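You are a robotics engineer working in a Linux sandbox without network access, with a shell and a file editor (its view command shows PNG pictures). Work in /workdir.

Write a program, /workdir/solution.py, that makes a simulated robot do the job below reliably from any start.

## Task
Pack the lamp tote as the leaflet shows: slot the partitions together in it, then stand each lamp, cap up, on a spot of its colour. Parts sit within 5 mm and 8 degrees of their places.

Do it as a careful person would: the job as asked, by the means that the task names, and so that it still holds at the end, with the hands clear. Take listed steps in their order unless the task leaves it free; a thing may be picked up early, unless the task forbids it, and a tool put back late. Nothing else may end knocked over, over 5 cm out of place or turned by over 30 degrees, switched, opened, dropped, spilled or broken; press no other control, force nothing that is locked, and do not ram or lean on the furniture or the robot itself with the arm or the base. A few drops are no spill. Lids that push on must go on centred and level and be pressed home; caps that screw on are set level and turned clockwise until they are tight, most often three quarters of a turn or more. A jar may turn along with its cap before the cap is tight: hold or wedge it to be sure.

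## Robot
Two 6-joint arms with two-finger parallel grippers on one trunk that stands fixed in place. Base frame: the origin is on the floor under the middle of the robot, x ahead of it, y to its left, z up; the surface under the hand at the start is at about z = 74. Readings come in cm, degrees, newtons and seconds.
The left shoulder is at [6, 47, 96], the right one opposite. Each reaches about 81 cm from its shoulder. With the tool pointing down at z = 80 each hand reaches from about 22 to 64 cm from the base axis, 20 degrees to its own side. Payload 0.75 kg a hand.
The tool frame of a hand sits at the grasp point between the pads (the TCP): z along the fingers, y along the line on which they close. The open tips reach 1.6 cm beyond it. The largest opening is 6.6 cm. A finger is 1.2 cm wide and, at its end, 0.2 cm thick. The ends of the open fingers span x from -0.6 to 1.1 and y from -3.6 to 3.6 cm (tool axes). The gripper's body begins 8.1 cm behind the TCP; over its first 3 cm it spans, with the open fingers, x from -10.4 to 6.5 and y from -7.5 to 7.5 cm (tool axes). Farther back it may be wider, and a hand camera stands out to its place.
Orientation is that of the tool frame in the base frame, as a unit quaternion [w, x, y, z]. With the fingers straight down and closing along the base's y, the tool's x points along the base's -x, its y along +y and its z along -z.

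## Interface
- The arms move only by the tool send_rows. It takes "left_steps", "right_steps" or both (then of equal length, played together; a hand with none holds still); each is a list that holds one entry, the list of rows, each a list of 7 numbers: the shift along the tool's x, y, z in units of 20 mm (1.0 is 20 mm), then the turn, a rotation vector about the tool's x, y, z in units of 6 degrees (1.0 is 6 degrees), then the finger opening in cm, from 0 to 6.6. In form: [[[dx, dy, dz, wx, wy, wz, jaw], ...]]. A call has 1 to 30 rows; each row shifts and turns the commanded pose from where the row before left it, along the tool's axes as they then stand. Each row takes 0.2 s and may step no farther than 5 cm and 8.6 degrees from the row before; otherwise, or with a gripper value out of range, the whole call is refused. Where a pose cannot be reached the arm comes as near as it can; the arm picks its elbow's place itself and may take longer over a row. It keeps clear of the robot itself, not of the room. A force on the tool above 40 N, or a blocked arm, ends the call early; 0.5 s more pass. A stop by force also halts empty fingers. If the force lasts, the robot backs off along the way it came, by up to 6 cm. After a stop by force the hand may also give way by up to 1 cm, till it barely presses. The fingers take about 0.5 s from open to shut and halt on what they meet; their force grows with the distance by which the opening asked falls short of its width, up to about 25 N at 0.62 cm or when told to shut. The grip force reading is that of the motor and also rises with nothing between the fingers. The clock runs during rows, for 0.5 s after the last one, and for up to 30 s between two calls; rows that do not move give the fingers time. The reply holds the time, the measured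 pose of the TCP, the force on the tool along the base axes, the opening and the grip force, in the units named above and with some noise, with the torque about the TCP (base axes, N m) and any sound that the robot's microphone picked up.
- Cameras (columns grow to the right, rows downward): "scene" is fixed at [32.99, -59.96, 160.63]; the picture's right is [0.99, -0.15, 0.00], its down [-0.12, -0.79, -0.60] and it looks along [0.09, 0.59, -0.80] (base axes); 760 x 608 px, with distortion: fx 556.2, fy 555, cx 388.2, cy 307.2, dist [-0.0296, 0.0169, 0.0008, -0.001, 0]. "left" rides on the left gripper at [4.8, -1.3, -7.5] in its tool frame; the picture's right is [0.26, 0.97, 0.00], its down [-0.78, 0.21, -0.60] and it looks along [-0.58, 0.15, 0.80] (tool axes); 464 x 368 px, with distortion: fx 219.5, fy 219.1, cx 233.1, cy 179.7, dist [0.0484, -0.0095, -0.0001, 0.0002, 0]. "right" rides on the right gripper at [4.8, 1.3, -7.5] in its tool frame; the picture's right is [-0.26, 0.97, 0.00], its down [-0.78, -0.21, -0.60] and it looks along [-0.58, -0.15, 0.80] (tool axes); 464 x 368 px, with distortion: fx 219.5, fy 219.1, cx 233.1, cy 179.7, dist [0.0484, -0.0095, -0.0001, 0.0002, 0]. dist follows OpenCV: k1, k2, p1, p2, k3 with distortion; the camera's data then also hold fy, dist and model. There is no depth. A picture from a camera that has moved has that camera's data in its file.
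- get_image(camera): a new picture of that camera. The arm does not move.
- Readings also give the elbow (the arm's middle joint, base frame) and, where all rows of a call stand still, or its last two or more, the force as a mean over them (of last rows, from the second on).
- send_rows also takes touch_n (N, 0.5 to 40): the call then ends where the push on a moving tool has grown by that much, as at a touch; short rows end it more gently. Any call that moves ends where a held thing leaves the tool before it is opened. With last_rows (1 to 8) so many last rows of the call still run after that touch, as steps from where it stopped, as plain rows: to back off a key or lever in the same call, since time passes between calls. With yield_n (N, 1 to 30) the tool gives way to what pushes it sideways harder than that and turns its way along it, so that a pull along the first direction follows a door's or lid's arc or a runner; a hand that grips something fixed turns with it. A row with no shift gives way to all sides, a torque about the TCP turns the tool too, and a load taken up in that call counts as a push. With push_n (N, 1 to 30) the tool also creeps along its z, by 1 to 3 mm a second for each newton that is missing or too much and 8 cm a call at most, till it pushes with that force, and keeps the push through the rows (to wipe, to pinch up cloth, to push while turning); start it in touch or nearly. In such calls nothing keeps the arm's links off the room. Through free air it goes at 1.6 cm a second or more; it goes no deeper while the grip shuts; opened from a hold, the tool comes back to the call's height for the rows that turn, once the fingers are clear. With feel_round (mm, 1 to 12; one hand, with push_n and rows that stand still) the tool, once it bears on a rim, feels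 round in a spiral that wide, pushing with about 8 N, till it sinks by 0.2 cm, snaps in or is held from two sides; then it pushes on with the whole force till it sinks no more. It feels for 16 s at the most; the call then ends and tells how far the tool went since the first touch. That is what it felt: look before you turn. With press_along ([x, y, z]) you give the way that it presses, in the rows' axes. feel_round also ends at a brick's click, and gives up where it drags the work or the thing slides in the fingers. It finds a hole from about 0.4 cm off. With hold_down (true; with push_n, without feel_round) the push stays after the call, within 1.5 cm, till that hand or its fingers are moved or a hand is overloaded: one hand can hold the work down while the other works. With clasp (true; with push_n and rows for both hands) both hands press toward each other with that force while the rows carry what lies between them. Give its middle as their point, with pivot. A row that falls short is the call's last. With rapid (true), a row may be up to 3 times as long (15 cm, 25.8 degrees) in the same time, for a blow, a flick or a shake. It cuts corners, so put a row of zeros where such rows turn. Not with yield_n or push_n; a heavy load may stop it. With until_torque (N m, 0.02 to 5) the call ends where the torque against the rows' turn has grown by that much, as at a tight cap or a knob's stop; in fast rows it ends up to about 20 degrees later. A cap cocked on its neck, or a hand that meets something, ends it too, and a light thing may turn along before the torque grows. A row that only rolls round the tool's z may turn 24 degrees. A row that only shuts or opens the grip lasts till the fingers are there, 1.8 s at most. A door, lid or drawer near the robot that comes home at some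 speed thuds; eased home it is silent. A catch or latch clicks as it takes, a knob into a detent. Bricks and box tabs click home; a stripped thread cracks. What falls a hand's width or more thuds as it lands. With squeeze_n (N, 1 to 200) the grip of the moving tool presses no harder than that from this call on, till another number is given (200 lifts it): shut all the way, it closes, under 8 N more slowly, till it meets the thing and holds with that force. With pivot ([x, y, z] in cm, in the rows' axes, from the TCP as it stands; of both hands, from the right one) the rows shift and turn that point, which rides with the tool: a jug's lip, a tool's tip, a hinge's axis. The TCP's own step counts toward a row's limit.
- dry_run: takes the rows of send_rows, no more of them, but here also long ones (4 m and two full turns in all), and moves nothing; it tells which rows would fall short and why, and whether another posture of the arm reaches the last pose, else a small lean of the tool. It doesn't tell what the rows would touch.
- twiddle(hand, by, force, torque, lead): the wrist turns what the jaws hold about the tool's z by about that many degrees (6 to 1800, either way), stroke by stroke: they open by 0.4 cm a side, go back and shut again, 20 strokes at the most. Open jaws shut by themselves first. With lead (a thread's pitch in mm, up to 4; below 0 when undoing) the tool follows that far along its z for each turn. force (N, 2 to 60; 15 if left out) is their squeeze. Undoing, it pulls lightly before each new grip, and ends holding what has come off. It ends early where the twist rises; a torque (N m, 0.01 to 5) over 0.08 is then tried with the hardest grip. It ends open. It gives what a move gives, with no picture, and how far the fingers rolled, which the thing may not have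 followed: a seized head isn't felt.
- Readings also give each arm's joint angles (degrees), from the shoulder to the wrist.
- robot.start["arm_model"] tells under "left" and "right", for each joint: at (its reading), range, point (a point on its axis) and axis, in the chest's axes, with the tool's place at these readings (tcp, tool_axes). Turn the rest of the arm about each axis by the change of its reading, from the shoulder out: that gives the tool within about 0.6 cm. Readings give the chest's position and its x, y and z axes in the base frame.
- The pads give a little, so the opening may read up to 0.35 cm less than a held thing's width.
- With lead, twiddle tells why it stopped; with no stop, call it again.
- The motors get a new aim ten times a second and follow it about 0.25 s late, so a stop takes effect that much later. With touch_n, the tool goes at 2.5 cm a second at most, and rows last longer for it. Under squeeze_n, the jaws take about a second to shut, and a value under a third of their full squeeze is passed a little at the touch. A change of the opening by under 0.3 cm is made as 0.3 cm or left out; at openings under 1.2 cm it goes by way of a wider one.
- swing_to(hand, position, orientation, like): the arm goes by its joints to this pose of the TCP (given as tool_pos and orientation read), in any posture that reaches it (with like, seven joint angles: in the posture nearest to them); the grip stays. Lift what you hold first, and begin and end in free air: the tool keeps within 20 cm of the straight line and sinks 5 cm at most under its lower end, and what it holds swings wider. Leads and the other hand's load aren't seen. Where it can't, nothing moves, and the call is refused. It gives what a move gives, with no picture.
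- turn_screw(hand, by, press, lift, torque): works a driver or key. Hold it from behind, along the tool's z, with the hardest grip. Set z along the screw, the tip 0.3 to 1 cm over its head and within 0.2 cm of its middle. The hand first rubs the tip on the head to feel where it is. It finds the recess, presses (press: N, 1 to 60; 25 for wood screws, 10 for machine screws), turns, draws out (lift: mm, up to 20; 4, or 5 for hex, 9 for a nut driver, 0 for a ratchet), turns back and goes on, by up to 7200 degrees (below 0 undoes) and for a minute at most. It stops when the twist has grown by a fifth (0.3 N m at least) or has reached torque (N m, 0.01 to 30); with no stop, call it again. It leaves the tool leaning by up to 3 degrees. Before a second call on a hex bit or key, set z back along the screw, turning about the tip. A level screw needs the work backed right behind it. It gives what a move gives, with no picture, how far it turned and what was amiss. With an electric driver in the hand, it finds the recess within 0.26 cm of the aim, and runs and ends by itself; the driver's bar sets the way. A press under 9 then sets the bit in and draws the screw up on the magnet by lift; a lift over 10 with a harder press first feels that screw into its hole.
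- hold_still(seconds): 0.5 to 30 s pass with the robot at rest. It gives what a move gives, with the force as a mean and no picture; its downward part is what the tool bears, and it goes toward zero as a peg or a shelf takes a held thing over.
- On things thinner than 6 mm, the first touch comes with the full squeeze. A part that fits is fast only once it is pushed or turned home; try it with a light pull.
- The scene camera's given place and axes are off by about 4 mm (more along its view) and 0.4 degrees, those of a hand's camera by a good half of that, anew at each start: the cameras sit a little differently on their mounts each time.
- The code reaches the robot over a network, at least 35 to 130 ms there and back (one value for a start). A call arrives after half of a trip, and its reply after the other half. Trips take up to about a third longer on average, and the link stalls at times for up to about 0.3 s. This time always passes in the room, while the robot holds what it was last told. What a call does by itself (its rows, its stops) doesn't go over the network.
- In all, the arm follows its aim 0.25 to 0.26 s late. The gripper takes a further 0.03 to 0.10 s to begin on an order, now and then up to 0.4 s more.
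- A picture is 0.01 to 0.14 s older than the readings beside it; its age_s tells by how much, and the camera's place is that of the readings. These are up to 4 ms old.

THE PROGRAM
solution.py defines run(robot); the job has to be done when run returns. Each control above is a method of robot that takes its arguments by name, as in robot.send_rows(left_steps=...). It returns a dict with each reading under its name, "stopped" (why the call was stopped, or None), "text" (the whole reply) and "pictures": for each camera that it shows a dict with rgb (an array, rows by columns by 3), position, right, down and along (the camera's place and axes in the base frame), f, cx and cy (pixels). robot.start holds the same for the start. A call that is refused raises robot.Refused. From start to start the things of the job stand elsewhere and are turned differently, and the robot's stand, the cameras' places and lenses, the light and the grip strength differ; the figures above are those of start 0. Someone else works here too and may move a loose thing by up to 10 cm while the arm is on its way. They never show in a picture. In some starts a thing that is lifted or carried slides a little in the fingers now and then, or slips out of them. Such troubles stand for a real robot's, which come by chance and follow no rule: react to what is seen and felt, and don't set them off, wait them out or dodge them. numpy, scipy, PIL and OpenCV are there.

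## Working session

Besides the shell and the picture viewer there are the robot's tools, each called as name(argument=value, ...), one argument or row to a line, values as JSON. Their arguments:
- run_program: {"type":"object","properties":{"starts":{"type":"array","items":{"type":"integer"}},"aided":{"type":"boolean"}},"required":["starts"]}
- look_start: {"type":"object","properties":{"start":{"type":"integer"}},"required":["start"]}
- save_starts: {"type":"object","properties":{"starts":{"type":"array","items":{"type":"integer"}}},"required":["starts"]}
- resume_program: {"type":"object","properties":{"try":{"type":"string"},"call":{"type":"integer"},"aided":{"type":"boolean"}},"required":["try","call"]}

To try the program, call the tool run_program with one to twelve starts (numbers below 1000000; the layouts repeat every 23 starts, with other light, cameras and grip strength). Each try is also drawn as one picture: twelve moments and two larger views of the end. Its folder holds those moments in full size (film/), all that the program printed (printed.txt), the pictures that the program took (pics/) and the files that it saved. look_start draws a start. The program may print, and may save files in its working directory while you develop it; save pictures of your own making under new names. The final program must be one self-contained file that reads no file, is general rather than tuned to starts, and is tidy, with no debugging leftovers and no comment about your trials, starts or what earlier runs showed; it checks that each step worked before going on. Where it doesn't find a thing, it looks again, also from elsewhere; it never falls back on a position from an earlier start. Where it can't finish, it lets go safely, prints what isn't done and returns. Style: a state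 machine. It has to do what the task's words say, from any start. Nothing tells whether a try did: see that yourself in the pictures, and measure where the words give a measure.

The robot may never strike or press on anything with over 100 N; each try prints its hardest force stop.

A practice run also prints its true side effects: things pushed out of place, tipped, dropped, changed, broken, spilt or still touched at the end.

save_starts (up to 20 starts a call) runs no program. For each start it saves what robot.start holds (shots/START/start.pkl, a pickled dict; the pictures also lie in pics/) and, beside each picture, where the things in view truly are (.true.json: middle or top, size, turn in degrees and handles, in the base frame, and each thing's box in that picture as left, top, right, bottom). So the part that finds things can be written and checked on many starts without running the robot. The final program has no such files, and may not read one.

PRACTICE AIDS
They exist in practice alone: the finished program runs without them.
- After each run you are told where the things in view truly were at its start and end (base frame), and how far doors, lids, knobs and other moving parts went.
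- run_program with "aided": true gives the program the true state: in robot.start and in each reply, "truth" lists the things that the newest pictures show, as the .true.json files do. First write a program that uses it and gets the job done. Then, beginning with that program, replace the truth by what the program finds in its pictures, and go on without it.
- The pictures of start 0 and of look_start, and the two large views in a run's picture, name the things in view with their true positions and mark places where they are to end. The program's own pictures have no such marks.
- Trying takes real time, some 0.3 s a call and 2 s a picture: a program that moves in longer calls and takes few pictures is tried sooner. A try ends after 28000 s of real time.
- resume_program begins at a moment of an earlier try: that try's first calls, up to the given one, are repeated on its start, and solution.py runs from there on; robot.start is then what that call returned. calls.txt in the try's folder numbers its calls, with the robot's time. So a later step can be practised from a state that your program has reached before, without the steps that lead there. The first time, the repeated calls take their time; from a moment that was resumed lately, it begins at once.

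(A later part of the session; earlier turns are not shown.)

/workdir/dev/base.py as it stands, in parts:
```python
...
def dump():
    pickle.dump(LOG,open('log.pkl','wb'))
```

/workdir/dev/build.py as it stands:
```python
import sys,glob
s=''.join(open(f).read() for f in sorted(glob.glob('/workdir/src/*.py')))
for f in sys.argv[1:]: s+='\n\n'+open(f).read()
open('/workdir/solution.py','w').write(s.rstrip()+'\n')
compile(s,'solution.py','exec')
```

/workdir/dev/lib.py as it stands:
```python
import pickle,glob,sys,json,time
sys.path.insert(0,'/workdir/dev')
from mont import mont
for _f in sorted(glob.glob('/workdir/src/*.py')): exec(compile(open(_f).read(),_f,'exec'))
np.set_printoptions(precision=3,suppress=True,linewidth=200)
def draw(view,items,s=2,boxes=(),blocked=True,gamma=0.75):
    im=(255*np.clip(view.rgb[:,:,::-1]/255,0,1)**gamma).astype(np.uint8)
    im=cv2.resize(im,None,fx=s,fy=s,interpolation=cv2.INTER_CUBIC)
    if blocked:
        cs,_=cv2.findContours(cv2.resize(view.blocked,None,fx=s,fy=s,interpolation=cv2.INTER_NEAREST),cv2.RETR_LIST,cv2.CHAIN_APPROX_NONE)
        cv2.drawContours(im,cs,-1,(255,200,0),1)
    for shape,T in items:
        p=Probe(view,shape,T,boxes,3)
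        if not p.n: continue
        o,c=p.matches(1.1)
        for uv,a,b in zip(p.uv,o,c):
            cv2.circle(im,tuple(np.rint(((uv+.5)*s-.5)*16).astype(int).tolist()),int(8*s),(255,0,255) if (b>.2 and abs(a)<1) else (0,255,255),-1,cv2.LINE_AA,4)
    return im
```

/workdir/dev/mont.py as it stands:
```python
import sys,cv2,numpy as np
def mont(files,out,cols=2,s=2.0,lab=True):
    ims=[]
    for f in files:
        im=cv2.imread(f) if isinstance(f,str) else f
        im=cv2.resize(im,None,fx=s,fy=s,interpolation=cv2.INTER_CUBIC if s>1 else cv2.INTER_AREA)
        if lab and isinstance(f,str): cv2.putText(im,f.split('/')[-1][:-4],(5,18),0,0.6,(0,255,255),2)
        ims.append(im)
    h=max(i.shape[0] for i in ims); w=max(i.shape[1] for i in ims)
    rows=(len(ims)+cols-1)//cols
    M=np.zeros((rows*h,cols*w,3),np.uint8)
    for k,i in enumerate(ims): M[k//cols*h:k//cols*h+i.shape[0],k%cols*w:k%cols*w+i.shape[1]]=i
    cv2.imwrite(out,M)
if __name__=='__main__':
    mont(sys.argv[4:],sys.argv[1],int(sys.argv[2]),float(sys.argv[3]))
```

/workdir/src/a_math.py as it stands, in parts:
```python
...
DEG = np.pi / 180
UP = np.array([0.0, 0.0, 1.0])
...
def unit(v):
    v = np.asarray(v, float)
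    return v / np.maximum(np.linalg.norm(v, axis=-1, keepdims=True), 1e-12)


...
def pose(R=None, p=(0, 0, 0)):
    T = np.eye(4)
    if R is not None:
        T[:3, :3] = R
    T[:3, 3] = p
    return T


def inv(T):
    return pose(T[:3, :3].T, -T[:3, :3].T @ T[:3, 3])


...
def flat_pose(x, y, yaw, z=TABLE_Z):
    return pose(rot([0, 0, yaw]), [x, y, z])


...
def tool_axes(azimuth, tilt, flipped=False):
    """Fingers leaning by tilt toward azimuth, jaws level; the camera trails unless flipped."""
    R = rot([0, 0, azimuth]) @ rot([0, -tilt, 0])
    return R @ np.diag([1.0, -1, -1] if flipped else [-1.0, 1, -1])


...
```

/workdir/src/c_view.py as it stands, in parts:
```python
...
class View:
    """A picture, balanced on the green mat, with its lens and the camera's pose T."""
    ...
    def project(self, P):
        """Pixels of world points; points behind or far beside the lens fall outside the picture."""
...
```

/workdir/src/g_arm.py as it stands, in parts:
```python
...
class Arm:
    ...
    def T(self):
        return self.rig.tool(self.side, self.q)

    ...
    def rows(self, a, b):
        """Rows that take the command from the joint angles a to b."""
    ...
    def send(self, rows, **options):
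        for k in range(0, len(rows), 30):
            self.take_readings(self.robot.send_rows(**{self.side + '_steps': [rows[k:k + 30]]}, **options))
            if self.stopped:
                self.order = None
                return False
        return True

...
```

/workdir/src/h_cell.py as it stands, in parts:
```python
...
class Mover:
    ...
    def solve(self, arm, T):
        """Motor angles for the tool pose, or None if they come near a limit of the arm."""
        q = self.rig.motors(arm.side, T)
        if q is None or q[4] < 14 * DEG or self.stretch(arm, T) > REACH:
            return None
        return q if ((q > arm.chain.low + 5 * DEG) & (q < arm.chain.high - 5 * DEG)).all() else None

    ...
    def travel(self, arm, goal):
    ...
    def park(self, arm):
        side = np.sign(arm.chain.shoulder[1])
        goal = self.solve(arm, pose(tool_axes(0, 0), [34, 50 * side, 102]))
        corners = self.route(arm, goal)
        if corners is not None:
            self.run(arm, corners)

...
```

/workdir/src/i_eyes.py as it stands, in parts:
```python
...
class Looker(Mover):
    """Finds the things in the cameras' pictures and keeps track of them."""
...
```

run_program(
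  starts=[0],
  aided=true,
)

```text
start 0: the program ran to its end; ended at 296 s after 213 calls; force stops 0; side effects: none; picture: runs/006_start0/film.png
truly, at the start (base frame, cm): grey lamp tote middle [44.1, 0.8, 76.7], turned -87.0 degrees; long partition middle [59.1, -1.5, 77.3], turned -82.0 degrees; short partition middle [58.4, -21.7, 77.3], turned -1.0 degrees; short partition middle [58.3, -25.7, 77.3], turned -1.0 degrees; short partition middle [58.1, -29.7, 77.3], turned -1.0 degrees; short partition middle [58.0, -33.7, 77.3], turned -1.0 degrees; red reflector lamp middle [63.9, 23.2, 77.8], turned -118.0 degrees; red reflector lamp middle [39.2, -37.5, 77.8], turned 31.0 degrees; yellow reflector lamp middle [32.3, 32.7, 77.8], turned -89.0 degrees; yellow reflector lamp middle [57.2, 32.2, 77.8], turned 77.0 degrees; green reflector lamp middle [40.8, -22.6, 77.8], turned -12.0 degrees; green reflector lamp middle [48.8, 24.9, 77.8], turned -42.0 degrees; blue reflector lamp middle [30.7, 25.2, 77.8], turned 18.0 degrees; blue reflector lamp middle [28.8, -17.8, 77.8], turned 33.0 degrees; white reflector lamp middle [40.1, 44.1, 77.8], turned 73.0 degrees; white reflector lamp middle [30.5, 9.3, 77.8], turned -66.0 degrees
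truly, at the end (base frame, cm): grey lamp tote middle [44.1, 0.8, 76.7], turned -87.0 degrees; long partition middle [59.1, -1.5, 77.3], turned -82.0 degrees; short partition middle [58.4, -21.7, 77.3], turned -1.0 degrees; short partition middle [58.3, -25.7, 77.3], turned -1.0 degrees; short partition middle [58.1, -29.7, 77.3], turned -1.0 degrees; short partition middle [58.0, -33.7, 77.3], turned -1.0 degrees; red reflector lamp middle [63.9, 23.2, 77.8], turned -118.0 degrees; red reflector lamp middle [39.2, -37.5, 77.8], turned 31.0 degrees; yellow reflector lamp middle [32.3, 32.7, 77.8], turned -89.0 degrees; yellow reflector lamp middle [57.2, 32.2, 77.8], turned 77.0 degrees; green reflector lamp middle [40.8, -22.6, 77.8], turned -12.0 degrees; green reflector lamp middle [48.8, 24.9, 77.8], turned -42.0 degrees; blue reflector lamp middle [30.7, 25.2, 77.8], turned 18.0 degrees; white reflector lamp middle [40.1, 44.1, 77.8], turned 73.0 degrees; white reflector lamp middle [30.5, 9.3, 77.8], turned -66.0 degrees; wide partition holder middle [58.2, -27.7, 75.1], turned -1.0 degrees
-0.32  0.22  0.19]
long [ 0.11   0.098 -0.041] 6 [-0.105 -0.011 -0.144] [-0.323  0.222  0.188]
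       [-0.14  0.01 -0.01] [-0.11  0.16  0.2 ]
       [-0.    0.05  0.13] [ 0.07 -0.11 -0.05]
       [-0.    0.02  0.  ] [ 0.02 -0.01 -0.04]
long [-0.04   0.201 -0.03 ] 3 [-0.003  0.016  0.   ] [ 0.015 -0.007 -0.041]
       [0.02 0.06 0.03] [ 0.08  0.05 -0.16]
       [-0.01  0.1   0.01] [0.05 0.1  0.23]
       [-0.01 -0.01 -0.05] [ 0.32 -0.27 -0.05]
       [ 0.04 -0.09 -0.05] [ 0.02 -0.14 -0.09]
       [ 0.01  0.   -0.  ] [ 0.14  0.18 -0.22]
       [-0.05 -0.09 -0.06] [-0.25  0.3   0.05]
long [-0.127 -0.184 -0.101] 6 [-0.049 -0.091 -0.059] [-0.246  0.303  0.05 ]
       [-0.02 -0.08 -0.02] [-0.06 -0.04 -0.22]
       [-0.06 -0.01  0.06] [-0.04  0.24 -0.06]
       [-0.05  0.04  0.04] [0.01 0.13 0.25]
       [-0.05 -0.02 -0.13] [-0.08 -0.05  0.17]
       [ 0.04 -0.09 -0.12] [-0.16 -0.1  -0.24]
       [-0.03  0.   -0.13] [ 0.12  0.11 -0.3 ]
long [0.189 0.037 0.115] 6 [-0.033  0.003 -0.131] [ 0.12   0.113 -0.303]
       [-0.04  0.07 -0.1 ] [-0.26  0.16 -0.24]
       [0.02 0.03 0.05] [-0.09 -0.01  0.12]
       [ 0.   -0.01  0.04] [-0.05 -0.2   0.15]
       [0.01 0.02 0.06] [ 0.16 -0.11 -0.19]
       [ 0.01 -0.05  0.03] [ 0.04 -0.15 -0.07]
       [-0.03 -0.03 -0.08] [0.07 0.31 0.06]
rack [0.136 0.046 0.2  ] 6 [-0.031 -0.028 -0.075] [0.066 0.306 0.063]
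       [ 0.   -0.05  0.01] [-0.    0.01  0.17]
rack [-0.015 -0.072  0.026] 1 [ 0.002 -0.053  0.011] [-0.005  0.012  0.168]
       [ 0.    0.   -0.07] [-0.16 -0.02 -0.15]
       [ 0.03 -0.06  0.02] [ 0.2   0.43 -0.  ]
       [ 0.07 -0.04  0.14] [ 0.07 -0.21 -0.07]
       [-0.05  0.1   0.08] [ 0.03 -0.19  0.24]
       [-0.11  0.06 -0.11] [0.   0.04 0.02]
       [-0.08  0.   -0.1 ] [-0.06  0.19 -0.15]
rack [-0.026  0.049 -0.042] 6 [-0.077  0.002 -0.099] [-0.061  0.188 -0.146]
       [0.12 0.02 0.3 ] [ 0.05 -0.23  0.14]
       [ 0.02 -0.    0.06] [ 0.14 -0.14  0.02]
       [-0.05 -0.01 -0.26] [-0.04  0.16  0.06]
       [-0.1  -0.03 -0.14] [-0.24  0.31 -0.11]
       [-0.02  0.01  0.23] [ 0.   -0.07 -0.02]
       [ 0.06 -0.05  0.11] [ 0.12 -0.09 -0.01]
rack [ 0.119 -0.056 -0.076] 6 [ 0.06  -0.048  0.107] [ 0.121 -0.086 -0.005]
       [-0.01  0.06  0.05] [-0.02  0.12 -0.03]
       [0.03 0.03 0.14] [ 0.04 -0.2   0.06]
       [-0.   -0.05 -0.14] [-0.21  0.03  0.18]
       [-0.   -0.01 -0.15] [-0.04  0.1   0.06]
       [ 0.01 -0.03  0.02] [ 0.    0.14 -0.02]
rack [-0.056  0.049 -0.228] 5 [ 0.012 -0.026  0.02 ] [ 0.001  0.14  -0.017]
```

```bash
cd /workdir; head -60 runs/006_start0/printed.txt; cat > dev/p2.py <<'EOF'
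import pickle,time
np.set_printoptions(precision=3,suppress=True,linewidth=200)
def run(robot):
    J=Looker(robot); rig=J.rig; L,R=J.arms
    J.park(L)
    q=J.solve(R,pose(tool_axes(50*DEG,15*DEG),[44,-5,92])); J.travel(R,q)
    out=[]
    def step(d,tag,n=1):
        new=R.order+np.array(d)*DEG
        R.send(R.rows(R.order,new)+[[0,0,0,0,0,0,R.jaw]]*(n-1)); R.order=new
        out.append((tag,R.order.copy(),R.q.copy()))
    one=np.ones(6)
    for k in range(3): step(one*1.5,'pre')
    for k in range(6): step(one*0,'hold')
    for k in range(20): step(one*.05,'+.05')
    for k in range(15): step(one*.15,'+.15')
    for k in range(10): step(one*.6,'+.6')
    for k in range(6): step(one*0,'hold',10)
    for k in range(40): step(-np.array([.05,.15,.1,.05,.05,.05]),'-')
    for k in range(10): step(-one*.6,'-.6')
    for k in range(6): step(one*0,'hold',10)
    pickle.dump(out,open('log.pkl','wb'))
EOF
python dev/build.py dev/p2.py
```

```text
right 0 gain 42.6 [55.351 50.198 34.924  0.    94.878 28.909] miss [ 0.12   0.13  -0.077  0.174  0.263  0.125]
    True [43.582  1.867 -1.475] [0.939 0.28  0.447 0.357 0.506 2.413 0.2   0.2   0.188]
right 1 gain 19.0 [ 69.762  30.195  89.994 -49.553  38.532 163.404] miss [-0.056  0.034 -0.028 -0.183 -0.384 -0.23 ]
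    True [43.584  1.966 -1.482] [0.937 0.265 0.362 0.187 0.288 0.719 0.117 0.111 0.148]
right 2 gain 11.7 [  37.789   45.529   54.502   14.777   73.615 -115.126] miss [-0.184  0.03  -0.091  0.255  0.12  -0.252]
    True [43.587  1.759 -1.49 ] [0.937 0.243 0.328 0.079 0.144 0.466 0.068 0.069 0.108]
right 3 gain 6.5 [ 45.937  20.726 106.478  46.047  27.134  16.521] miss [ 0.093  0.068 -0.173 -0.582  0.245  0.317]
    True [43.597  1.817 -1.494] [0.937 0.187 0.219 0.067 0.091 0.365 0.057 0.06  0.096]
right 4 gain 4.3 [ 60.546  32.649  75.678 -23.259  63.448 -25.781] miss [-0.141 -0.115  0.     0.212  0.164  0.063]
    True [43.594  1.815 -1.496] [0.937 0.158 0.188 0.059 0.085 0.325 0.051 0.054 0.084]
right 5 gain 3.3 [  41.349   39.081   64.279    9.215   62.264 -132.483] miss [-0.052 -0.249  0.399  0.384  0.275 -0.058]
    True [43.601  1.813 -1.496] [0.937 0.155 0.187 0.055 0.083 0.317 0.047 0.051 0.08 ]
right 6 gain 3.2 [ 66.695  52.895  39.432 -22.38   80.549 109.791] miss [ 0.075  0.26  -0.387 -0.139 -0.266 -0.327]
    True [43.604  1.822 -1.495] [0.936 0.128 0.148 0.05  0.072 0.306 0.043 0.048 0.072]
left 0 gain 35.4 [44.115 26.411 80.48  18.598 62.902 26.842] miss [ 0.024 -0.024  0.103  0.092  0.172 -0.079]
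    True [44.116  1.42  -1.506] [0.365 0.313 0.437 0.472 0.569 0.73  0.197 0.192 0.186]
left 1 gain 17.7 [  37.881   48.503   46.943   16.736   74.007 -159.586] miss [ 0.049 -0.107  0.257  0.244 -0.313 -0.021]
    True [44.101  1.43  -1.506] [0.158 0.279 0.432 0.217 0.351 0.395 0.071 0.083 0.18 ]
left 2 gain 10.7 [ 70.22   26.825  96.23  -50.706  33.247 166.027] miss [ 0.018 -0.001  0.066 -0.308 -0.075 -0.087]
    True [44.117  1.405 -1.503] [0.088 0.225 0.314 0.082 0.158 0.314 0.059 0.067 0.105]
left 3 gain 5.1 [54.479 59.142 31.881 -2.115 86.473 65.07 ] miss [ 0.072  0.039 -0.014 -0.131  0.264 -0.172]
    True [44.156  1.374 -1.503] [0.078 0.17  0.201 0.07  0.117 0.287 0.052 0.055 0.094]
left 4 gain 4.1 [ 60.097  28.775  82.113 -21.813  57.328 -25.627] miss [ 0.041  0.185 -0.013  0.016  0.021  0.343]
    True [44.17   1.361 -1.503] [0.076 0.148 0.178 0.064 0.101 0.282 0.047 0.049 0.08 ]
left 5 gain 3.9 [ 44.91   17.66  111.734  52.186  22.455  10.297] miss [-0.045 -0.214  0.204  0.611 -0.236 -0.387]
    True [44.171  1.356 -1.502] [0.071 0.132 0.146 0.055 0.071 0.262 0.043 0.046 0.073]
left 6 gain 2.6 [ 37.657  32.851  77.807  18.299  59.486 -75.311] miss [-0.027  0.058 -0.209 -0.008  0.071 -0.087]
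    True [44.176  1.352 -1.502] [0.07  0.119 0.134 0.052 0.067 0.259 0.039 0.043 0.065]
[-0.031  0.     0.001  0.037  0.041  0.044 -0.001 -0.003 -0.    -0.094 -0.146 -0.178 -0.014 -0.002 -0.     0.072 -0.02   0.02  -0.001 -0.002  0.    -0.092  0.034 -0.039 44.176  1.352 -1.502]
       [-0.13 -0.09 -0.14] [-0.07  0.04 -0.32]
       [0.13 0.1  0.07] [-0.12 -0.23  0.49]
       [0.15 0.05 0.13] [ 0.09 -0.32 -0.02]
       [-0.06 -0.02 -0.08] [ 0.02 -0.07 -0.33]
       [-0.12 -0.06 -0.04] [-0.41  0.47  0.37]
       [ 0.08 -0.06  0.09] [-0.23 -0.36  0.13]
lamp [-0.032  0.065  0.057] 6 [ 0.076 -0.057  0.093] [-0.233 -0.359  0.128]
       [ 0.1  -0.1   0.26] [-0.35 -0.25  0.21]
       [ 0.1   0.44 -0.07] [ 1.33 -0.32 -0.47]
       [-0.08  0.08 -0.19] [-0.02  0.01  0.58]
       [-0.06 -0.01 -0.14] [-0.1   0.09  0.2 ]
       [-0.   -0.02  0.04] [ 0.01 -0.01 -0.14]
lamp [0.13  0.23  0.083] 5 [-0.004 -0.023  0.038] [ 0.011 -0.007 -0.143]
       [0.14 0.04 0.13] [ 0.29 -0.12  0.22]
       [0.13 0.07 0.11] [ 0.07 -0.39  0.38]
       [-0.03 -0.1   0.06] [-0.4  -0.1  -0.05]
       [-0.01  0.07  0.01] [ 0.04 -0.14  0.21]
       [ 0.01  0.03 -0.02] [0.05 0.21 0.2 ]
       [-0.07 -0.21 -0.03] [ 0.15  0.38 -0.46]
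lamp [ 0.178 -0.12   0.329] 6 [-0.075 -0.214 -0.034] [ 0.147  0.377 -0.459]
       [-0.01  0.17  0.06] [ 0.32 -0.06  0.1 ]
       [0.01 0.01 0.1 ] [ 0.12 -0.16 -0.15]
       [-0.03 -0.06 -0.1 ] [ 0.05  0.07 -0.21]
       [-0.03  0.01 -0.04] [ 0.01  0.1  -0.28]
       [-0.09  0.01 -0.09] [-0.07 -0.01  0.16]
       [-0.01  0.01 -0.04] [-0.1  -0.09  0.21]
lamp [-0.105  0.157 -0.241] 6 [-0.009  0.01  -0.041] [-0.096 -0.093  0.215]
       [ 0.11 -0.09  0.2 ] [-0.03 -0.17 -0.01]
       [ 0.06  0.03 -0.02] [ 0.06 -0.18  0.06]
       [-0.03  0.11 -0.08] [-0.13  0.15  0.49]
       [-0.   -0.19  0.02] [-0.34  0.09  0.01]
```

run_program(
  starts=[0],
  aided=true,
)

```text
start 0: the program ran to its end; ended at 117 s after 120 calls; force stops 0; side effects: none; picture: runs/007_start0/film.png
truly, at the start (base frame, cm): grey lamp tote middle [44.1, 0.8, 76.7], turned -87.0 degrees; long partition middle [59.1, -1.5, 77.3], turned -82.0 degrees; short partition middle [58.4, -21.7, 77.3], turned -1.0 degrees; short partition middle [58.3, -25.7, 77.3], turned -1.0 degrees; short partition middle [58.1, -29.7, 77.3], turned -1.0 degrees; short partition middle [58.0, -33.7, 77.3], turned -1.0 degrees; red reflector lamp middle [63.9, 23.2, 77.8], turned -118.0 degrees; red reflector lamp middle [39.2, -37.5, 77.8], turned 31.0 degrees; yellow reflector lamp middle [32.3, 32.7, 77.8], turned -89.0 degrees; yellow reflector lamp middle [57.2, 32.2, 77.8], turned 77.0 degrees; green reflector lamp middle [40.8, -22.6, 77.8], turned -12.0 degrees; green reflector lamp middle [48.8, 24.9, 77.8], turned -42.0 degrees; blue reflector lamp middle [30.7, 25.2, 77.8], turned 18.0 degrees; blue reflector lamp middle [28.8, -17.8, 77.8], turned 33.0 degrees; white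 reflector lamp middle [40.1, 44.1, 77.8], turned 73.0 degrees; white reflector lamp middle [30.5, 9.3, 77.8], turned -66.0 degrees
truly, at the end (base frame, cm): grey lamp tote middle [46.9, 5.6, 76.7], turned -84.0 degrees; long partition middle [59.1, -1.5, 77.3], turned -82.0 degrees; short partition middle [58.4, -21.7, 77.3], turned -1.0 degrees; short partition middle [58.3, -25.7, 77.3], turned -1.0 degrees; short partition middle [58.1, -29.7, 77.3], turned -1.0 degrees; short partition middle [58.0, -33.7, 77.3], turned -1.0 degrees; red reflector lamp middle [63.9, 23.2, 77.8], turned -118.0 degrees; red reflector lamp middle [39.2, -37.5, 77.8], turned 31.0 degrees; yellow reflector lamp middle [32.3, 32.7, 77.8], turned -89.0 degrees; yellow reflector lamp middle [57.2, 32.2, 77.8], turned 77.0 degrees; green reflector lamp middle [40.8, -22.6, 77.8], turned -12.0 degrees; green reflector lamp middle [48.8, 24.9, 77.8], turned -42.0 degrees; blue reflector lamp middle [30.7, 25.2, 77.8], turned 18.0 degrees; blue reflector lamp middle [28.8, -17.8, 77.8], turned 33.0 degrees; white reflector lamp middle [40.1, 44.1, 77.8], turned 73.0 degrees; white reflector lamp middle [30.5, 9.3, 77.8], turned -66.0 degrees
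```

```bash
cd /workdir; python - <<'EOF'
import pickle,numpy as np
np.set_printoptions(precision=2,suppress=True,linewidth=200)
o=pickle.load(open('runs/007_start0/log.pkl','rb')); last=o[0][2]
for t,c,q in o: print('%5s'%t,np.degrees(c-q),np.degrees(q-last)); last=q
EOF
```

```text
  pre [ 0.21 -0.23  0.03  0.25  0.14  0.35] [0. 0. 0. 0. 0. 0.]
  pre [ 0.06 -0.17 -0.19  0.34  0.28  0.14] [1.65 1.44 1.72 1.41 1.36 1.72]
  pre [ 0.21 -0.18 -0.16  0.21  0.52  0.36] [1.35 1.51 1.47 1.63 1.26 1.28]
 hold [ 0.19 -0.27 -0.26  0.09  0.51  0.24] [0.02 0.08 0.1  0.11 0.01 0.11]
 hold [ 0.18 -0.25 -0.33  0.09  0.54  0.24] [ 0.01 -0.02  0.07  0.   -0.03  0.  ]
 hold [ 0.18 -0.26 -0.35  0.09  0.55  0.24] [ 0.    0.01  0.02  0.   -0.   -0.  ]
 hold [ 0.16 -0.26 -0.4   0.08  0.54  0.24] [0.02 0.   0.05 0.   0.   0.01]
 hold [ 0.15 -0.27 -0.42  0.1   0.55  0.28] [ 0.01  0.01  0.02 -0.02 -0.   -0.04]
 hold [ 0.14 -0.29 -0.43  0.09  0.51  0.28] [0.01 0.02 0.02 0.01 0.03 0.01]
 +.05 [ 0.02 -0.46 -0.35  0.16  0.1   0.13] [ 0.17  0.22 -0.03 -0.02  0.47  0.19]
 +.05 [ 0.07 -0.41 -0.3   0.18  0.11  0.19] [ 0.    0.01 -0.    0.02  0.04 -0.  ]
 +.05 [ 0.11 -0.37 -0.28  0.18  0.19  0.24] [ 0.01  0.01  0.04  0.06 -0.03 -0.01]
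 +.05 [ 0.16 -0.33 -0.25  0.23  0.24  0.29] [ 0.    0.01  0.02  0.   -0.   -0.  ]
 +.05 [ 0.14 -0.3  -0.22  0.25  0.26  0.34] [0.07 0.01 0.02 0.02 0.03 0.01]
 +.05 [ 0.12 -0.24 -0.45  0.22  0.23  0.07] [ 0.07 -0.01  0.28  0.08  0.08  0.32]
 +.05 [ 0.16 -0.2  -0.4   0.13  0.27  0.09] [0.01 0.01 0.01 0.14 0.01 0.03]
 +.05 [ 0.19 -0.15 -0.37  0.17  0.32  0.13] [ 0.01  0.    0.02  0.   -0.    0.01]
 +.05 [ 0.11 -0.33 -0.33  0.14  0.05  0.08] [0.13 0.23 0.01 0.09 0.32 0.1 ]
 +.05 [ 0.16 -0.29 -0.3   0.09  0.12  0.15] [ 0.    0.01  0.02  0.1  -0.02 -0.02]
 +.05 [ 0.21 -0.28 -0.23  0.11  0.1   0.2 ] [ 0.01  0.03 -0.03  0.03  0.08  0.  ]
 +.05 [ 0.18 -0.21 -0.22  0.17  0.22  0.27] [ 0.08 -0.01  0.05 -0.01 -0.07 -0.01]
 +.05 [ 0.1  -0.41 -0.19  0.16 -0.    0.11] [0.13 0.24 0.02 0.06 0.27 0.2 ]
 +.05 [ 0.14 -0.35 -0.17  0.11  0.06  0.18] [ 0.01 -0.    0.03  0.1  -0.01 -0.02]
 +.05 [ 0.15 -0.33 -0.11  0.18  0.07  0.2 ] [ 0.04  0.03 -0.   -0.02  0.04  0.03]
 +.05 [ 0.18 -0.29 -0.42  0.2   0.2   0.2 ] [ 0.02  0.01  0.35  0.03 -0.08  0.05]
 +.05 [ 0.24 -0.34 -0.34  0.11  0.17  0.28] [-0.01  0.1  -0.03  0.14  0.08 -0.03]
 +.05 [ 0.18 -0.27 -0.31  0.16  0.21  0.33] [ 0.11 -0.02  0.02  0.    0.01  0.  ]
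 +.05 [ 0.13 -0.24 -0.41  0.23  0.3   0.18] [ 0.1   0.03  0.15 -0.02 -0.05  0.2 ]
 +.05 [ 0.16 -0.2  -0.38  0.16  0.34  0.07] [0.02 0.01 0.01 0.12 0.01 0.16]
 +.15 [ 0.21 -0.39 -0.22  0.12 -0.01  0.23] [ 0.1   0.34 -0.    0.19  0.5  -0.01]
 +.15 [ 0.23 -0.26 -0.21  0.18  0.1   0.38] [ 0.13  0.01  0.13  0.09  0.03 -0.01]
 +.15 [ 0.18 -0.33 -0.11  0.09 -0.08 -0.01] [0.2  0.22 0.05 0.24 0.33 0.54]
 +.15 [ 0.07 -0.34 -0.04  0.2  -0.07 -0.02] [0.25 0.16 0.08 0.04 0.14 0.16]
 +.15 [ 0.24 -0.44 -0.01  0.03 -0.31  0.09] [-0.02  0.25  0.12  0.31  0.39  0.04]
 +.15 [ 0.23 -0.3  -0.07  0.11 -0.16  0.31] [ 0.16  0.01  0.21  0.08 -0.   -0.07]
 +.15 [ 0.26 -0.53  0.06 -0.   -0.3   0.4 ] [0.13 0.39 0.02 0.26 0.29 0.06]
 +.15 [ 0.22 -0.39  0.    0.07 -0.09  0.43] [ 0.19  0.01  0.2   0.07 -0.05  0.12]
 +.15 [ 0.17 -0.3   0.13  0.14  0.03  0.29] [0.2  0.06 0.02 0.09 0.02 0.28]
 +.15 [ 0.28 -0.2  -0.05 -0.03  0.21  0.5 ] [ 0.04  0.05  0.34  0.32 -0.03 -0.05]
 +.15 [ 0.25 -0.45  0.05  0.1  -0.33  0.4 ] [0.18 0.41 0.04 0.02 0.69 0.25]
 +.15 [ 0.19 -0.26 -0.08  0.2  -0.07  0.26] [ 0.21 -0.04  0.28  0.05 -0.11  0.29]
 +.15 [ 0.31 -0.44 -0.01  0.07 -0.12  0.23] [0.03 0.32 0.08 0.29 0.2  0.18]
 +.15 [ 0.07 -0.39  0.03  0.2   0.07  0.05] [ 0.38  0.1   0.11  0.01 -0.04  0.33]
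 +.15 [ 0.16 -0.31  0.16  0.12 -0.04  0.16] [0.06 0.07 0.02 0.24 0.26 0.04]
  +.6 [ 0.17 -0.15 -0.09  0.19  0.34  0.51] [0.59 0.44 0.85 0.53 0.22 0.25]
  +.6 [ 0.25 -0.32  0.27  0.06 -0.02  0.21] [0.52 0.77 0.23 0.73 0.96 0.9 ]
  +.6 [ 0.16 -0.21  0.18  0.48  0.09  0.22] [0.69 0.49 0.69 0.18 0.5  0.59]
  +.6 [ 0.25 -0.09 -0.11  0.02  0.2   0.44] [0.51 0.48 0.9  1.06 0.49 0.38]
  +.6 [ 0.22 -0.23  0.29  0.27 -0.   -0.02] [0.63 0.74 0.19 0.36 0.8  1.06]
  +.6 [ 0.08 -0.2   0.16  0.36  0.2   0.12] [0.74 0.57 0.73 0.51 0.4  0.46]
  +.6 [ 0.24 -0.11  0.12  0.06  0.1   0.29] [0.44 0.51 0.64 0.9  0.69 0.43]
  +.6 [ 0.13  0.01 -0.13  0.16  0.39  0.39] [0.72 0.48 0.84 0.5  0.31 0.5 ]
  +.6 [0.5  0.21 0.25 0.34 0.28 0.43] [0.23 0.4  0.22 0.41 0.71 0.57]
  +.6 [1.01 0.75 0.75 0.72 0.49 0.71] [0.09 0.06 0.1  0.22 0.39 0.32]
 hold [0.98 0.79 0.61 0.73 0.48 0.69] [ 0.03 -0.04  0.14 -0.    0.01  0.02]
 hold [1.   0.81 0.52 0.6  0.45 0.69] [-0.02 -0.02  0.09  0.13  0.03  0.  ]
 hold [0.97 0.81 0.5  0.54 0.44 0.68] [ 0.03 -0.    0.01  0.06  0.01  0.  ]
 hold [0.94 0.84 0.43 0.54 0.45 0.63] [ 0.02 -0.03  0.07 -0.   -0.02  0.06]
 hold [0.93 0.86 0.37 0.55 0.41 0.61] [ 0.01 -0.02  0.06 -0.01  0.05  0.01]
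 hold [0.92 0.89 0.3  0.5  0.43 0.62] [ 0.01 -0.03  0.07  0.05 -0.02 -0.01]
    - [0.82 0.71 0.22 0.36 0.24 0.46] [ 0.05  0.03 -0.02  0.09  0.14  0.11]
    - [0.71 0.51 0.11 0.36 0.07 0.33] [ 0.06  0.05  0.01 -0.05  0.12  0.08]
    - [ 0.63  0.33  0.07  0.31 -0.05  0.26] [ 0.03  0.03 -0.06 -0.01  0.08  0.02]
    - [ 0.53  0.16 -0.03  0.32 -0.15  0.23] [ 0.05  0.02  0.   -0.06  0.05 -0.01]
    - [ 0.39  0.02 -0.15  0.4  -0.15  0.1 ] [ 0.09 -0.01  0.01 -0.12 -0.05  0.07]
    - [ 0.33 -0.17 -0.19  0.32 -0.29  0.  ] [ 0.01  0.04 -0.05  0.03  0.09  0.05]
    - [ 0.26 -0.34 -0.28  0.31 -0.35 -0.07] [ 0.01  0.02 -0.01 -0.04  0.01  0.02]
    - [ 0.21 -0.52 -0.34  0.25 -0.43 -0.22] [ 0.    0.02 -0.05  0.01  0.03  0.1 ]
    - [ 0.07 -0.66 -0.45  0.07 -0.36 -0.34] [ 0.1  -0.01  0.02  0.12 -0.12  0.07]
    - [ 0.02 -0.8  -0.54 -0.02 -0.37 -0.39] [-0.01 -0.   -0.01  0.05 -0.03 -0.  ]
    - [-0.03 -0.98 -0.6  -0.07 -0.46 -0.22] [ 0.    0.02 -0.04  0.    0.03 -0.22]
    - [-0.09 -1.09 -0.48  0.03 -0.33 -0.1 ] [ 0.02 -0.04 -0.22 -0.15 -0.17 -0.17]
    - [-0.14 -1.23 -0.57  0.02 -0.29 -0.05] [-0.01 -0.   -0.01 -0.05 -0.09 -0.1 ]
    - [-0.16 -1.4  -0.46  0.04 -0.35 -0.06] [-0.02  0.02 -0.21 -0.07  0.01 -0.04]
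    - [-0.19 -1.56 -0.5   0.17 -0.38 -0.14] [-0.03  0.   -0.06 -0.18 -0.02  0.03]
    - [-0.14 -1.67 -0.62  0.08 -0.35  0.09] [-0.1  -0.04  0.02  0.04 -0.08 -0.28]
    - [-0.16 -1.84 -0.64  0.05 -0.26 -0.07] [-0.03  0.02 -0.08 -0.02 -0.15  0.11]
    - [-0.23 -1.99 -0.5   0.13 -0.29 -0.11] [ 0.01 -0.01 -0.24 -0.13 -0.02 -0.01]
    - [-0.19 -2.1  -0.49  0.12 -0.15 -0.05] [-0.09 -0.03 -0.11 -0.05 -0.19 -0.11]
    - [-0.16 -2.23 -0.54  0.06 -0.2  -0.11] [-0.08 -0.03 -0.06  0.02  0.    0.01]
    - [-0.13 -2.35 -0.6   0.04 -0.27 -0.04] [-0.08 -0.03 -0.04 -0.03  0.03 -0.13]
    - [-0.14 -2.48 -0.36 -0.02 -0.42 -0.11] [-0.04 -0.02 -0.34  0.01  0.1   0.02]
    - [-0.12 -2.34 -0.45  0.06  0.04 -0.1 ] [-0.07 -0.29 -0.01 -0.14 -0.52 -0.06]
    - [-0.08 -2.4  -0.5   0.01 -0.05 -0.08] [-0.09 -0.09 -0.05 -0.    0.04 -0.07]
    - [-0.01 -2.44 -0.63 -0.   -0.04 -0.15] [-0.12 -0.11  0.02 -0.03 -0.06  0.02]
    - [-0.03 -2.53 -0.51 -0.04 -0.3  -0.22] [-0.03 -0.07 -0.21 -0.01  0.21  0.02]
    - [-0.04 -2.25 -0.6  -0.05  0.17 -0.17] [-0.04 -0.42 -0.01 -0.04 -0.52 -0.1 ]
    - [-0.08 -2.39 -0.68 -0.1   0.11 -0.22] [-0.01 -0.01 -0.02 -0.    0.01 -0.  ]
    - [-0.03 -2.42 -0.73 -0.06  0.03 -0.26] [-0.09 -0.12 -0.05 -0.09  0.02 -0.01]
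    - [-0.06 -2.59 -0.43 -0.1  -0.26 -0.17] [-0.03  0.02 -0.39 -0.01  0.25 -0.13]
    - [-0.07 -2.55 -0.53  0.14 -0.28  0.06] [-0.04 -0.19 -0.   -0.29 -0.03 -0.29]
    - [-0.04 -2.43 -0.43  0.09 -0.39  0.24] [-0.08 -0.28 -0.2   0.    0.06 -0.22]
    - [-0.05 -2.36 -0.53  0.01 -0.18 -0.02] [-0.04 -0.21 -0.    0.03 -0.26  0.21]
    - [-0.1  -2.46 -0.62 -0.02 -0.19 -0.1 ] [-0.   -0.05 -0.01 -0.03 -0.04  0.03]
    - [-0.04 -2.58 -0.34 -0.06 -0.36 -0.12] [-0.11 -0.03 -0.38 -0.01  0.13 -0.03]
    - [-0.04 -2.62 -0.43  0.06 -0.38 -0.19] [-0.04 -0.11 -0.01 -0.17 -0.03  0.02]
    - [-0.07 -2.49 -0.5  -0.05 -0.35  0.02] [-0.03 -0.28 -0.03  0.06 -0.08 -0.26]
    - [-0.04 -2.62 -0.4   0.1  -0.42  0.02] [-0.08 -0.02 -0.2  -0.2   0.02 -0.04]
    - [ 0.03 -2.62 -0.4  -0.01 -0.45  0.23] [-0.11 -0.15 -0.1   0.06 -0.02 -0.27]
    - [-0.04 -2.66 -0.5  -0.09 -0.42  0.18] [ 0.02 -0.11  0.    0.03 -0.08  0.01]
  -.6 [-0.09 -2.61 -0.72  0.03 -0.63 -0.12] [-0.54 -0.65 -0.38 -0.72 -0.39 -0.3 ]
  -.6 [-0.07 -2.5  -0.74 -0.11 -0.44 -0.22] [-0.62 -0.71 -0.58 -0.46 -0.8  -0.51]
  -.6 [-0.06 -2.57 -0.69 -0.12 -0.58 -0.38] [-0.61 -0.53 -0.64 -0.58 -0.45 -0.44]
  -.6 [-0.04 -2.42 -0.97 -0.25 -0.51  0.09] [-0.63 -0.75 -0.32 -0.47 -0.68 -1.07]
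  -.6 [-0.12 -2.59 -0.64 -0.16 -0.74 -0.19] [-0.52 -0.43 -0.93 -0.69 -0.36 -0.32]
  -.6 [-0.18 -2.67 -0.61  0.07 -0.67 -0.51] [-0.54 -0.52 -0.64 -0.83 -0.67 -0.28]
  -.6 [-0.07 -2.62 -0.94 -0.24 -0.22  0.03] [-0.71 -0.65 -0.27 -0.29 -1.06 -1.14]
  -.6 [-0.08 -2.8  -0.55 -0.08 -0.42 -0.32] [-0.59 -0.42 -0.99 -0.77 -0.39 -0.25]
  -.6 [-0.15 -2.71 -0.6  -0.05 -0.62 -0.09] [-0.53 -0.69 -0.55 -0.63 -0.41 -0.83]
  -.6 [-0.19 -2.72 -0.62 -0.1  -0.69 -0.22] [-0.56 -0.59 -0.58 -0.55 -0.53 -0.47]
 hold [-0.15 -2.63 -0.5  -0.08 -0.59 -0.21] [-0.04 -0.09 -0.12 -0.02 -0.09 -0.01]
 hold [-0.14 -2.59 -0.33 -0.03 -0.62 -0.22] [-0.   -0.04 -0.17 -0.05  0.03  0.01]
 hold [-0.13 -2.47 -0.31 -0.02 -0.57 -0.21] [-0.01 -0.12 -0.02 -0.01 -0.05 -0.  ]
 hold [-0.13 -2.42 -0.24 -0.02 -0.56 -0.22] [-0.01 -0.06 -0.07 -0.   -0.01  0.  ]
 hold [-0.09 -2.32 -0.23 -0.07 -0.48 -0.19] [-0.03 -0.1  -0.01  0.05 -0.08 -0.03]
 hold [-0.06 -2.28 -0.15 -0.06 -0.55 -0.18] [-0.03 -0.04 -0.08 -0.01  0.07 -0.01]
```

View /workdir/runs/007_start0/film.png

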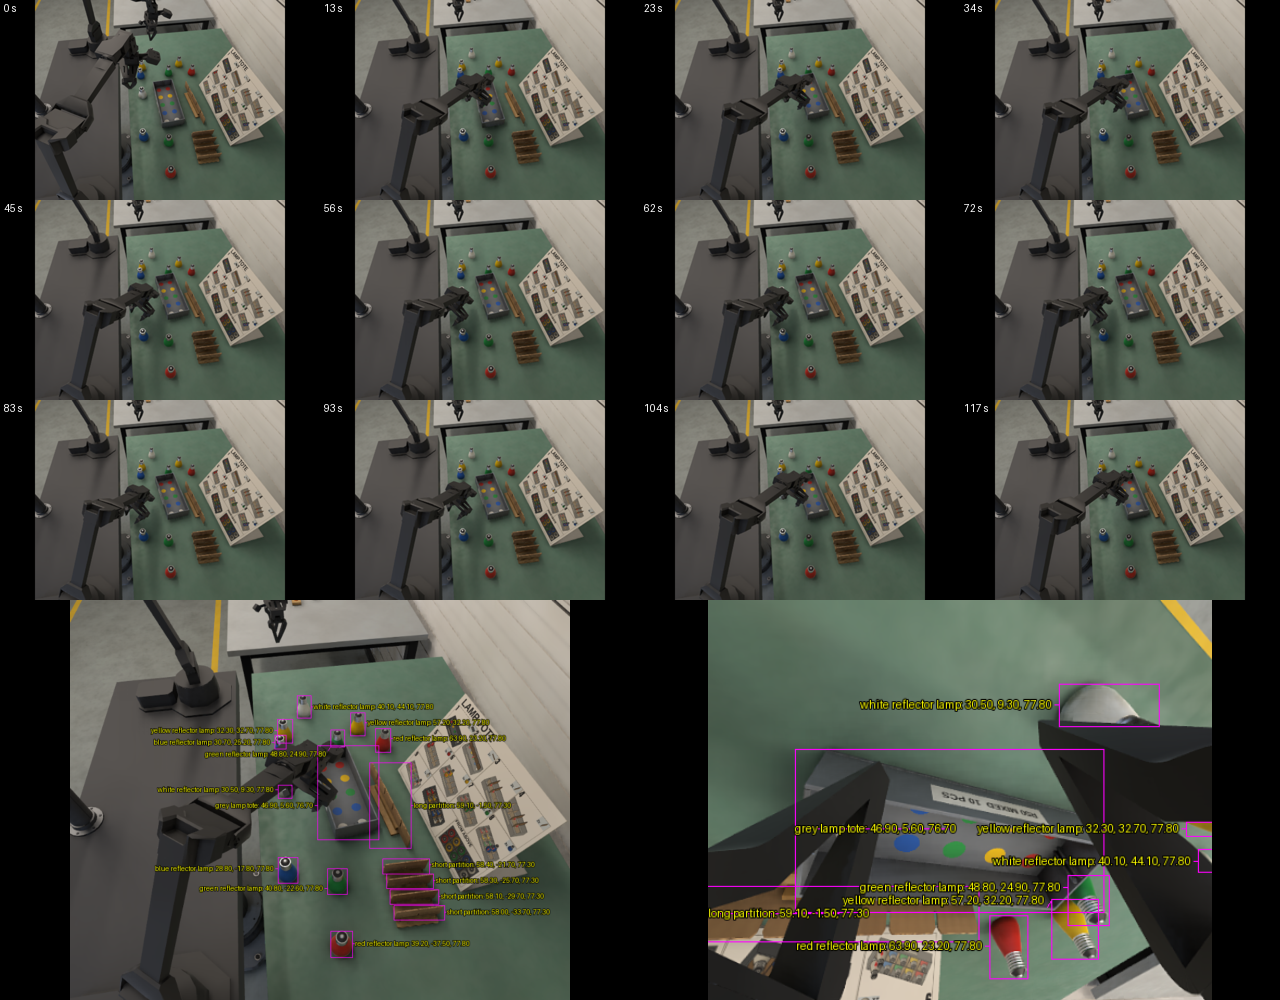

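```bash
cd /workdir; cat >> dev/lib.py <<'EOF'
def loadV(d):
    out=[]
    for x in d:
        v=View.__new__(View); v.__dict__=dict(x); v.rgb=v.rgb.astype(np.float32); out.append(v)
    return out
def tp(t): return flat_pose(t['centre'][0],t['centre'][1],t['yaw']*DEG)
EOF
cat > tmp/t.py <<'EOF'
import sys; sys.path.insert(0,'/workdir/dev')
from lib import *
D=pickle.load(open('runs/006_start0/log.pkl','rb')); V=loadV(D['V'])
ims=[]
for k,v in enumerate(V):
    if v.tag!='cal':
        im=draw(v,[],1,blocked=False); cv2.putText(im,str(k),(5,18),0,0.6,(0,255,255),2); ims.append(im)
mont(ims,'tmp/a.png',5,0.85)
EOF
python tmp/t.py
```

```text
(no output)
```

View /workdir/tmp/a.png

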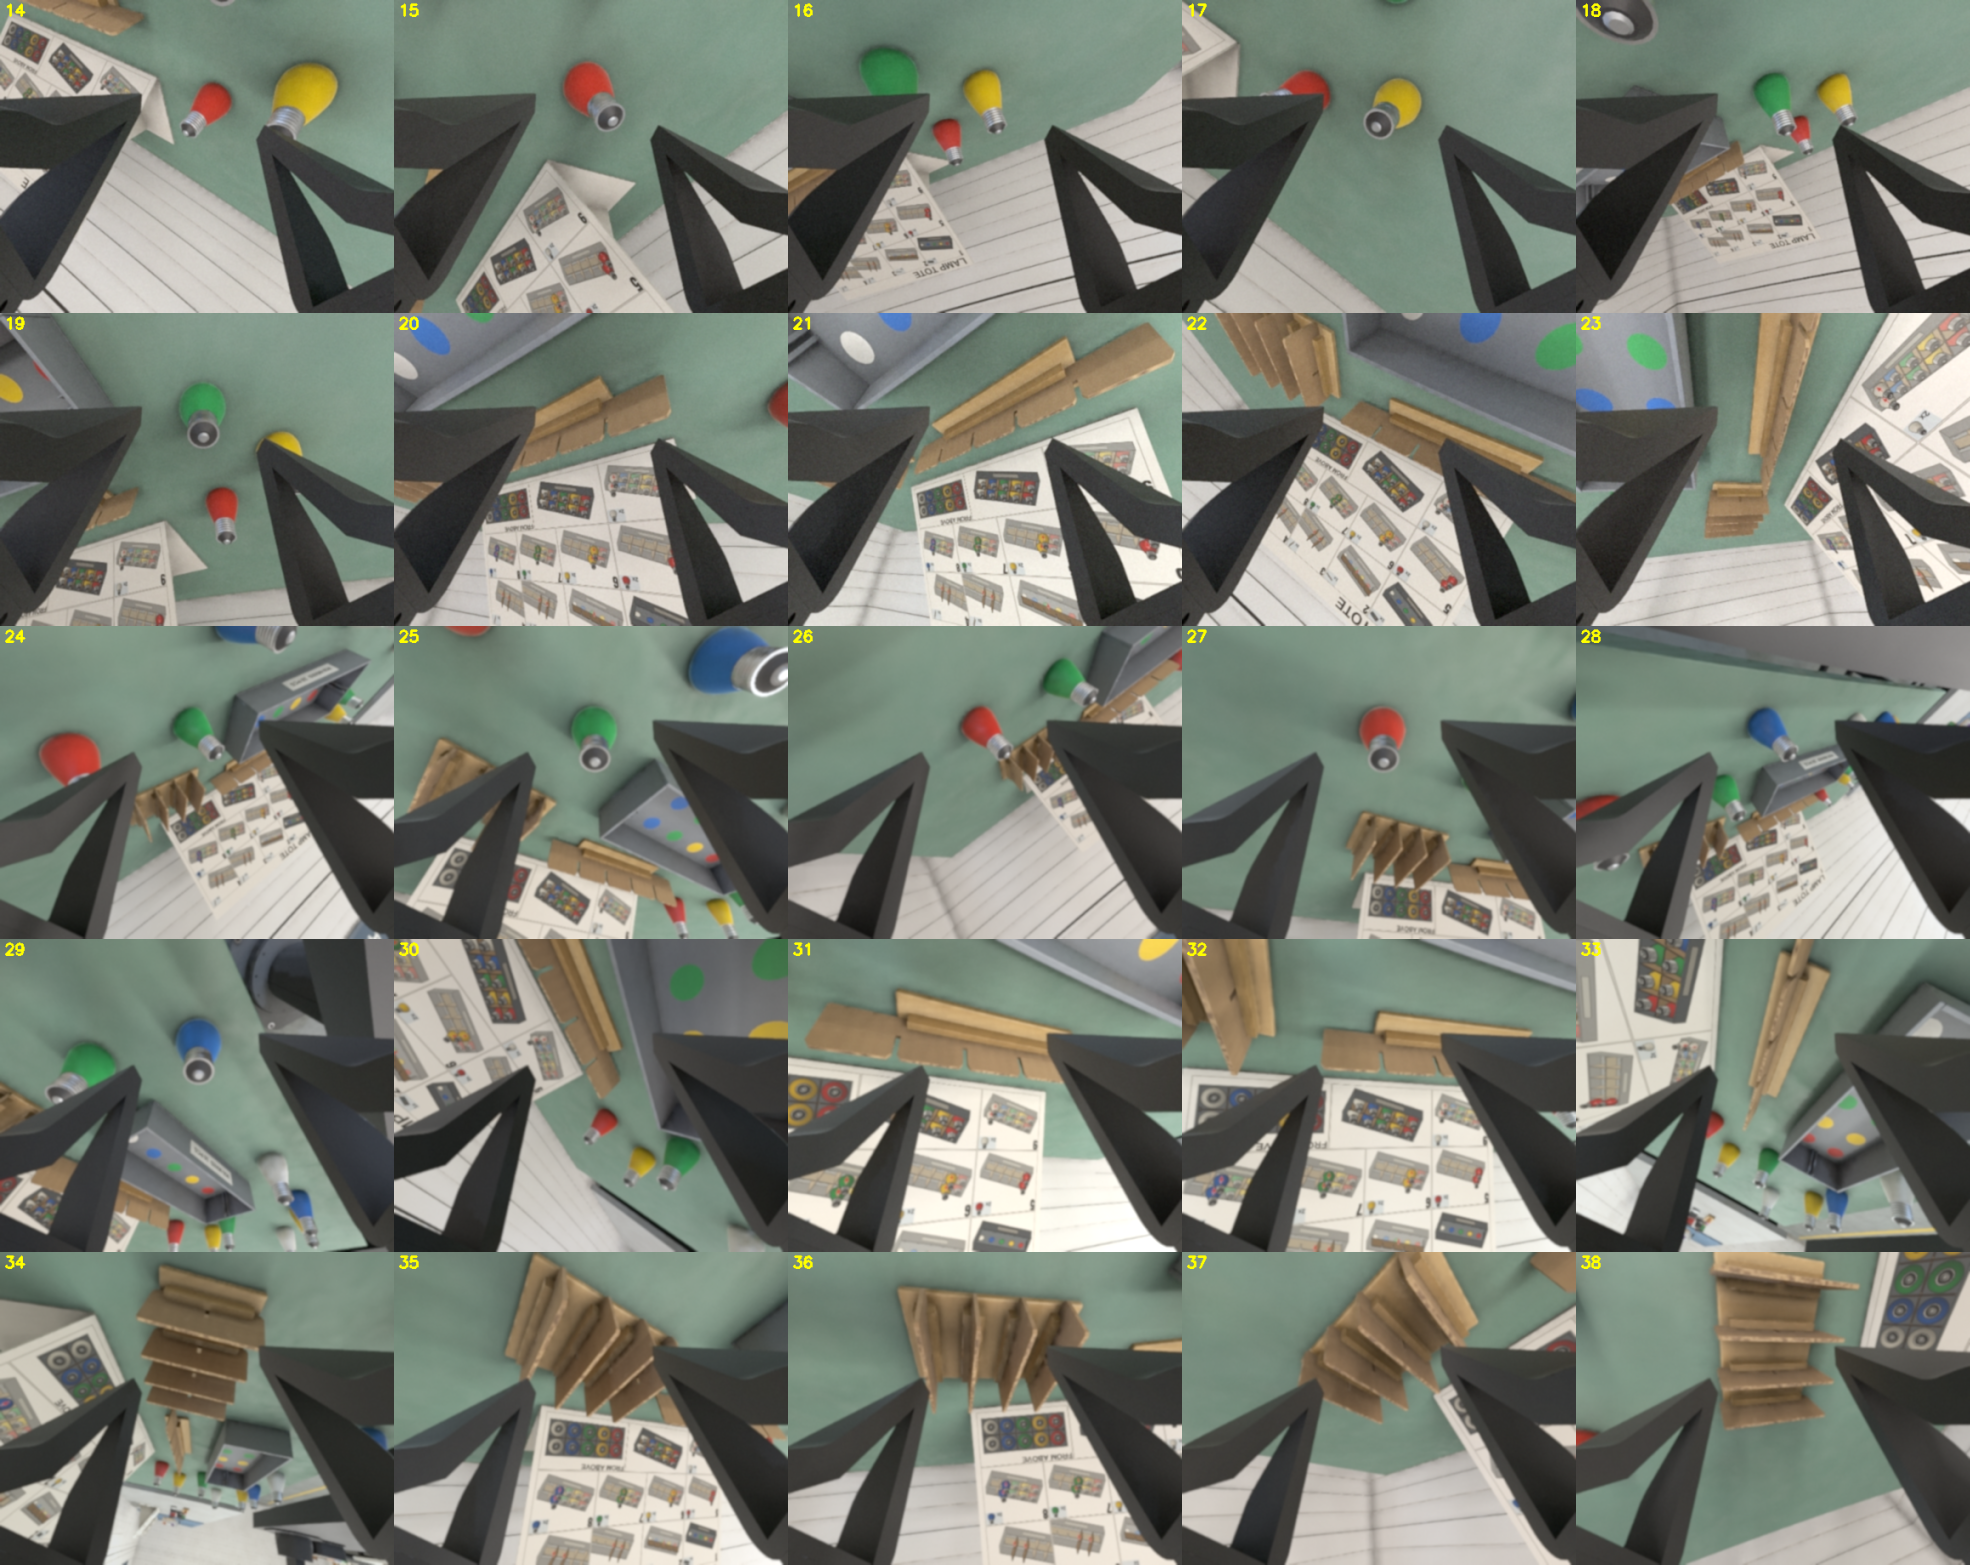

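```bash
cd /workdir; cat >> dev/lib.py <<'EOF'
def rect(v,o,ex,ey,xr,yr,s=40,step=1):
    X,Y=np.meshgrid(np.arange(xr[0],xr[1],1/s),np.arange(yr[1],yr[0],-1/s))
    uv=v.project(np.array(o)+X[...,None]*ex+Y[...,None]*ey).astype(np.float32)
    im=cv2.remap((255*np.clip(v.rgb[:,:,::-1]/255,0,1)**.75).astype(np.uint8),uv,None,cv2.INTER_CUBIC)
    for x in np.arange(np.ceil(xr[0]),xr[1],step):
        for y in np.arange(np.ceil(yr[0]),yr[1],step):
            cv2.circle(im,(int(round((x-xr[0])*s)),int(round((yr[1]-y)*s))),2 if x==0 or y==0 else 1,(255,0,255) if x%5==0 or y%5==0 else (0,255,255),-1)
    return im
EOF
cat > tmp/t.py <<'EOF'
import sys; sys.path.insert(0,'/workdir/dev')
from lib import *
D=pickle.load(open('runs/006_start0/log.pkl','rb')); V=loadV(D['V'])
tr=D['start']['truth']; g=lambda n:[t for t in tr if n in t['name']]
A=flat_pose(*D['x'][24:])@inv(tp(g('tote')[0]))
Lg=A@tp(g('long')[0])
ims=[rect(V[k],Lg[:3,3],Lg[:3,0],UP,(-16,16),(-1.5,7),50) for k in (21,31,32,20)]
mont(ims,'tmp/a.png',1,1)
ims=[]
for k,n,i in ((14,'red',0),(16,'yellow',1),(18,'green',1),(26,'red',1),(24,'green',0),(28,'blue',1)):
    P=(A@tp(g(n)[i]))[:3,3]; e=unit(np.cross(V[k].T[:3,3]-P,UP))
    ims.append(rect(V[k],P,e,UP,(-3.5,3.5),(-2.5,10),45))
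mont(ims,'tmp/b.png',6,1)
EOF
python tmp/t.py
```

```text
(no output)
```

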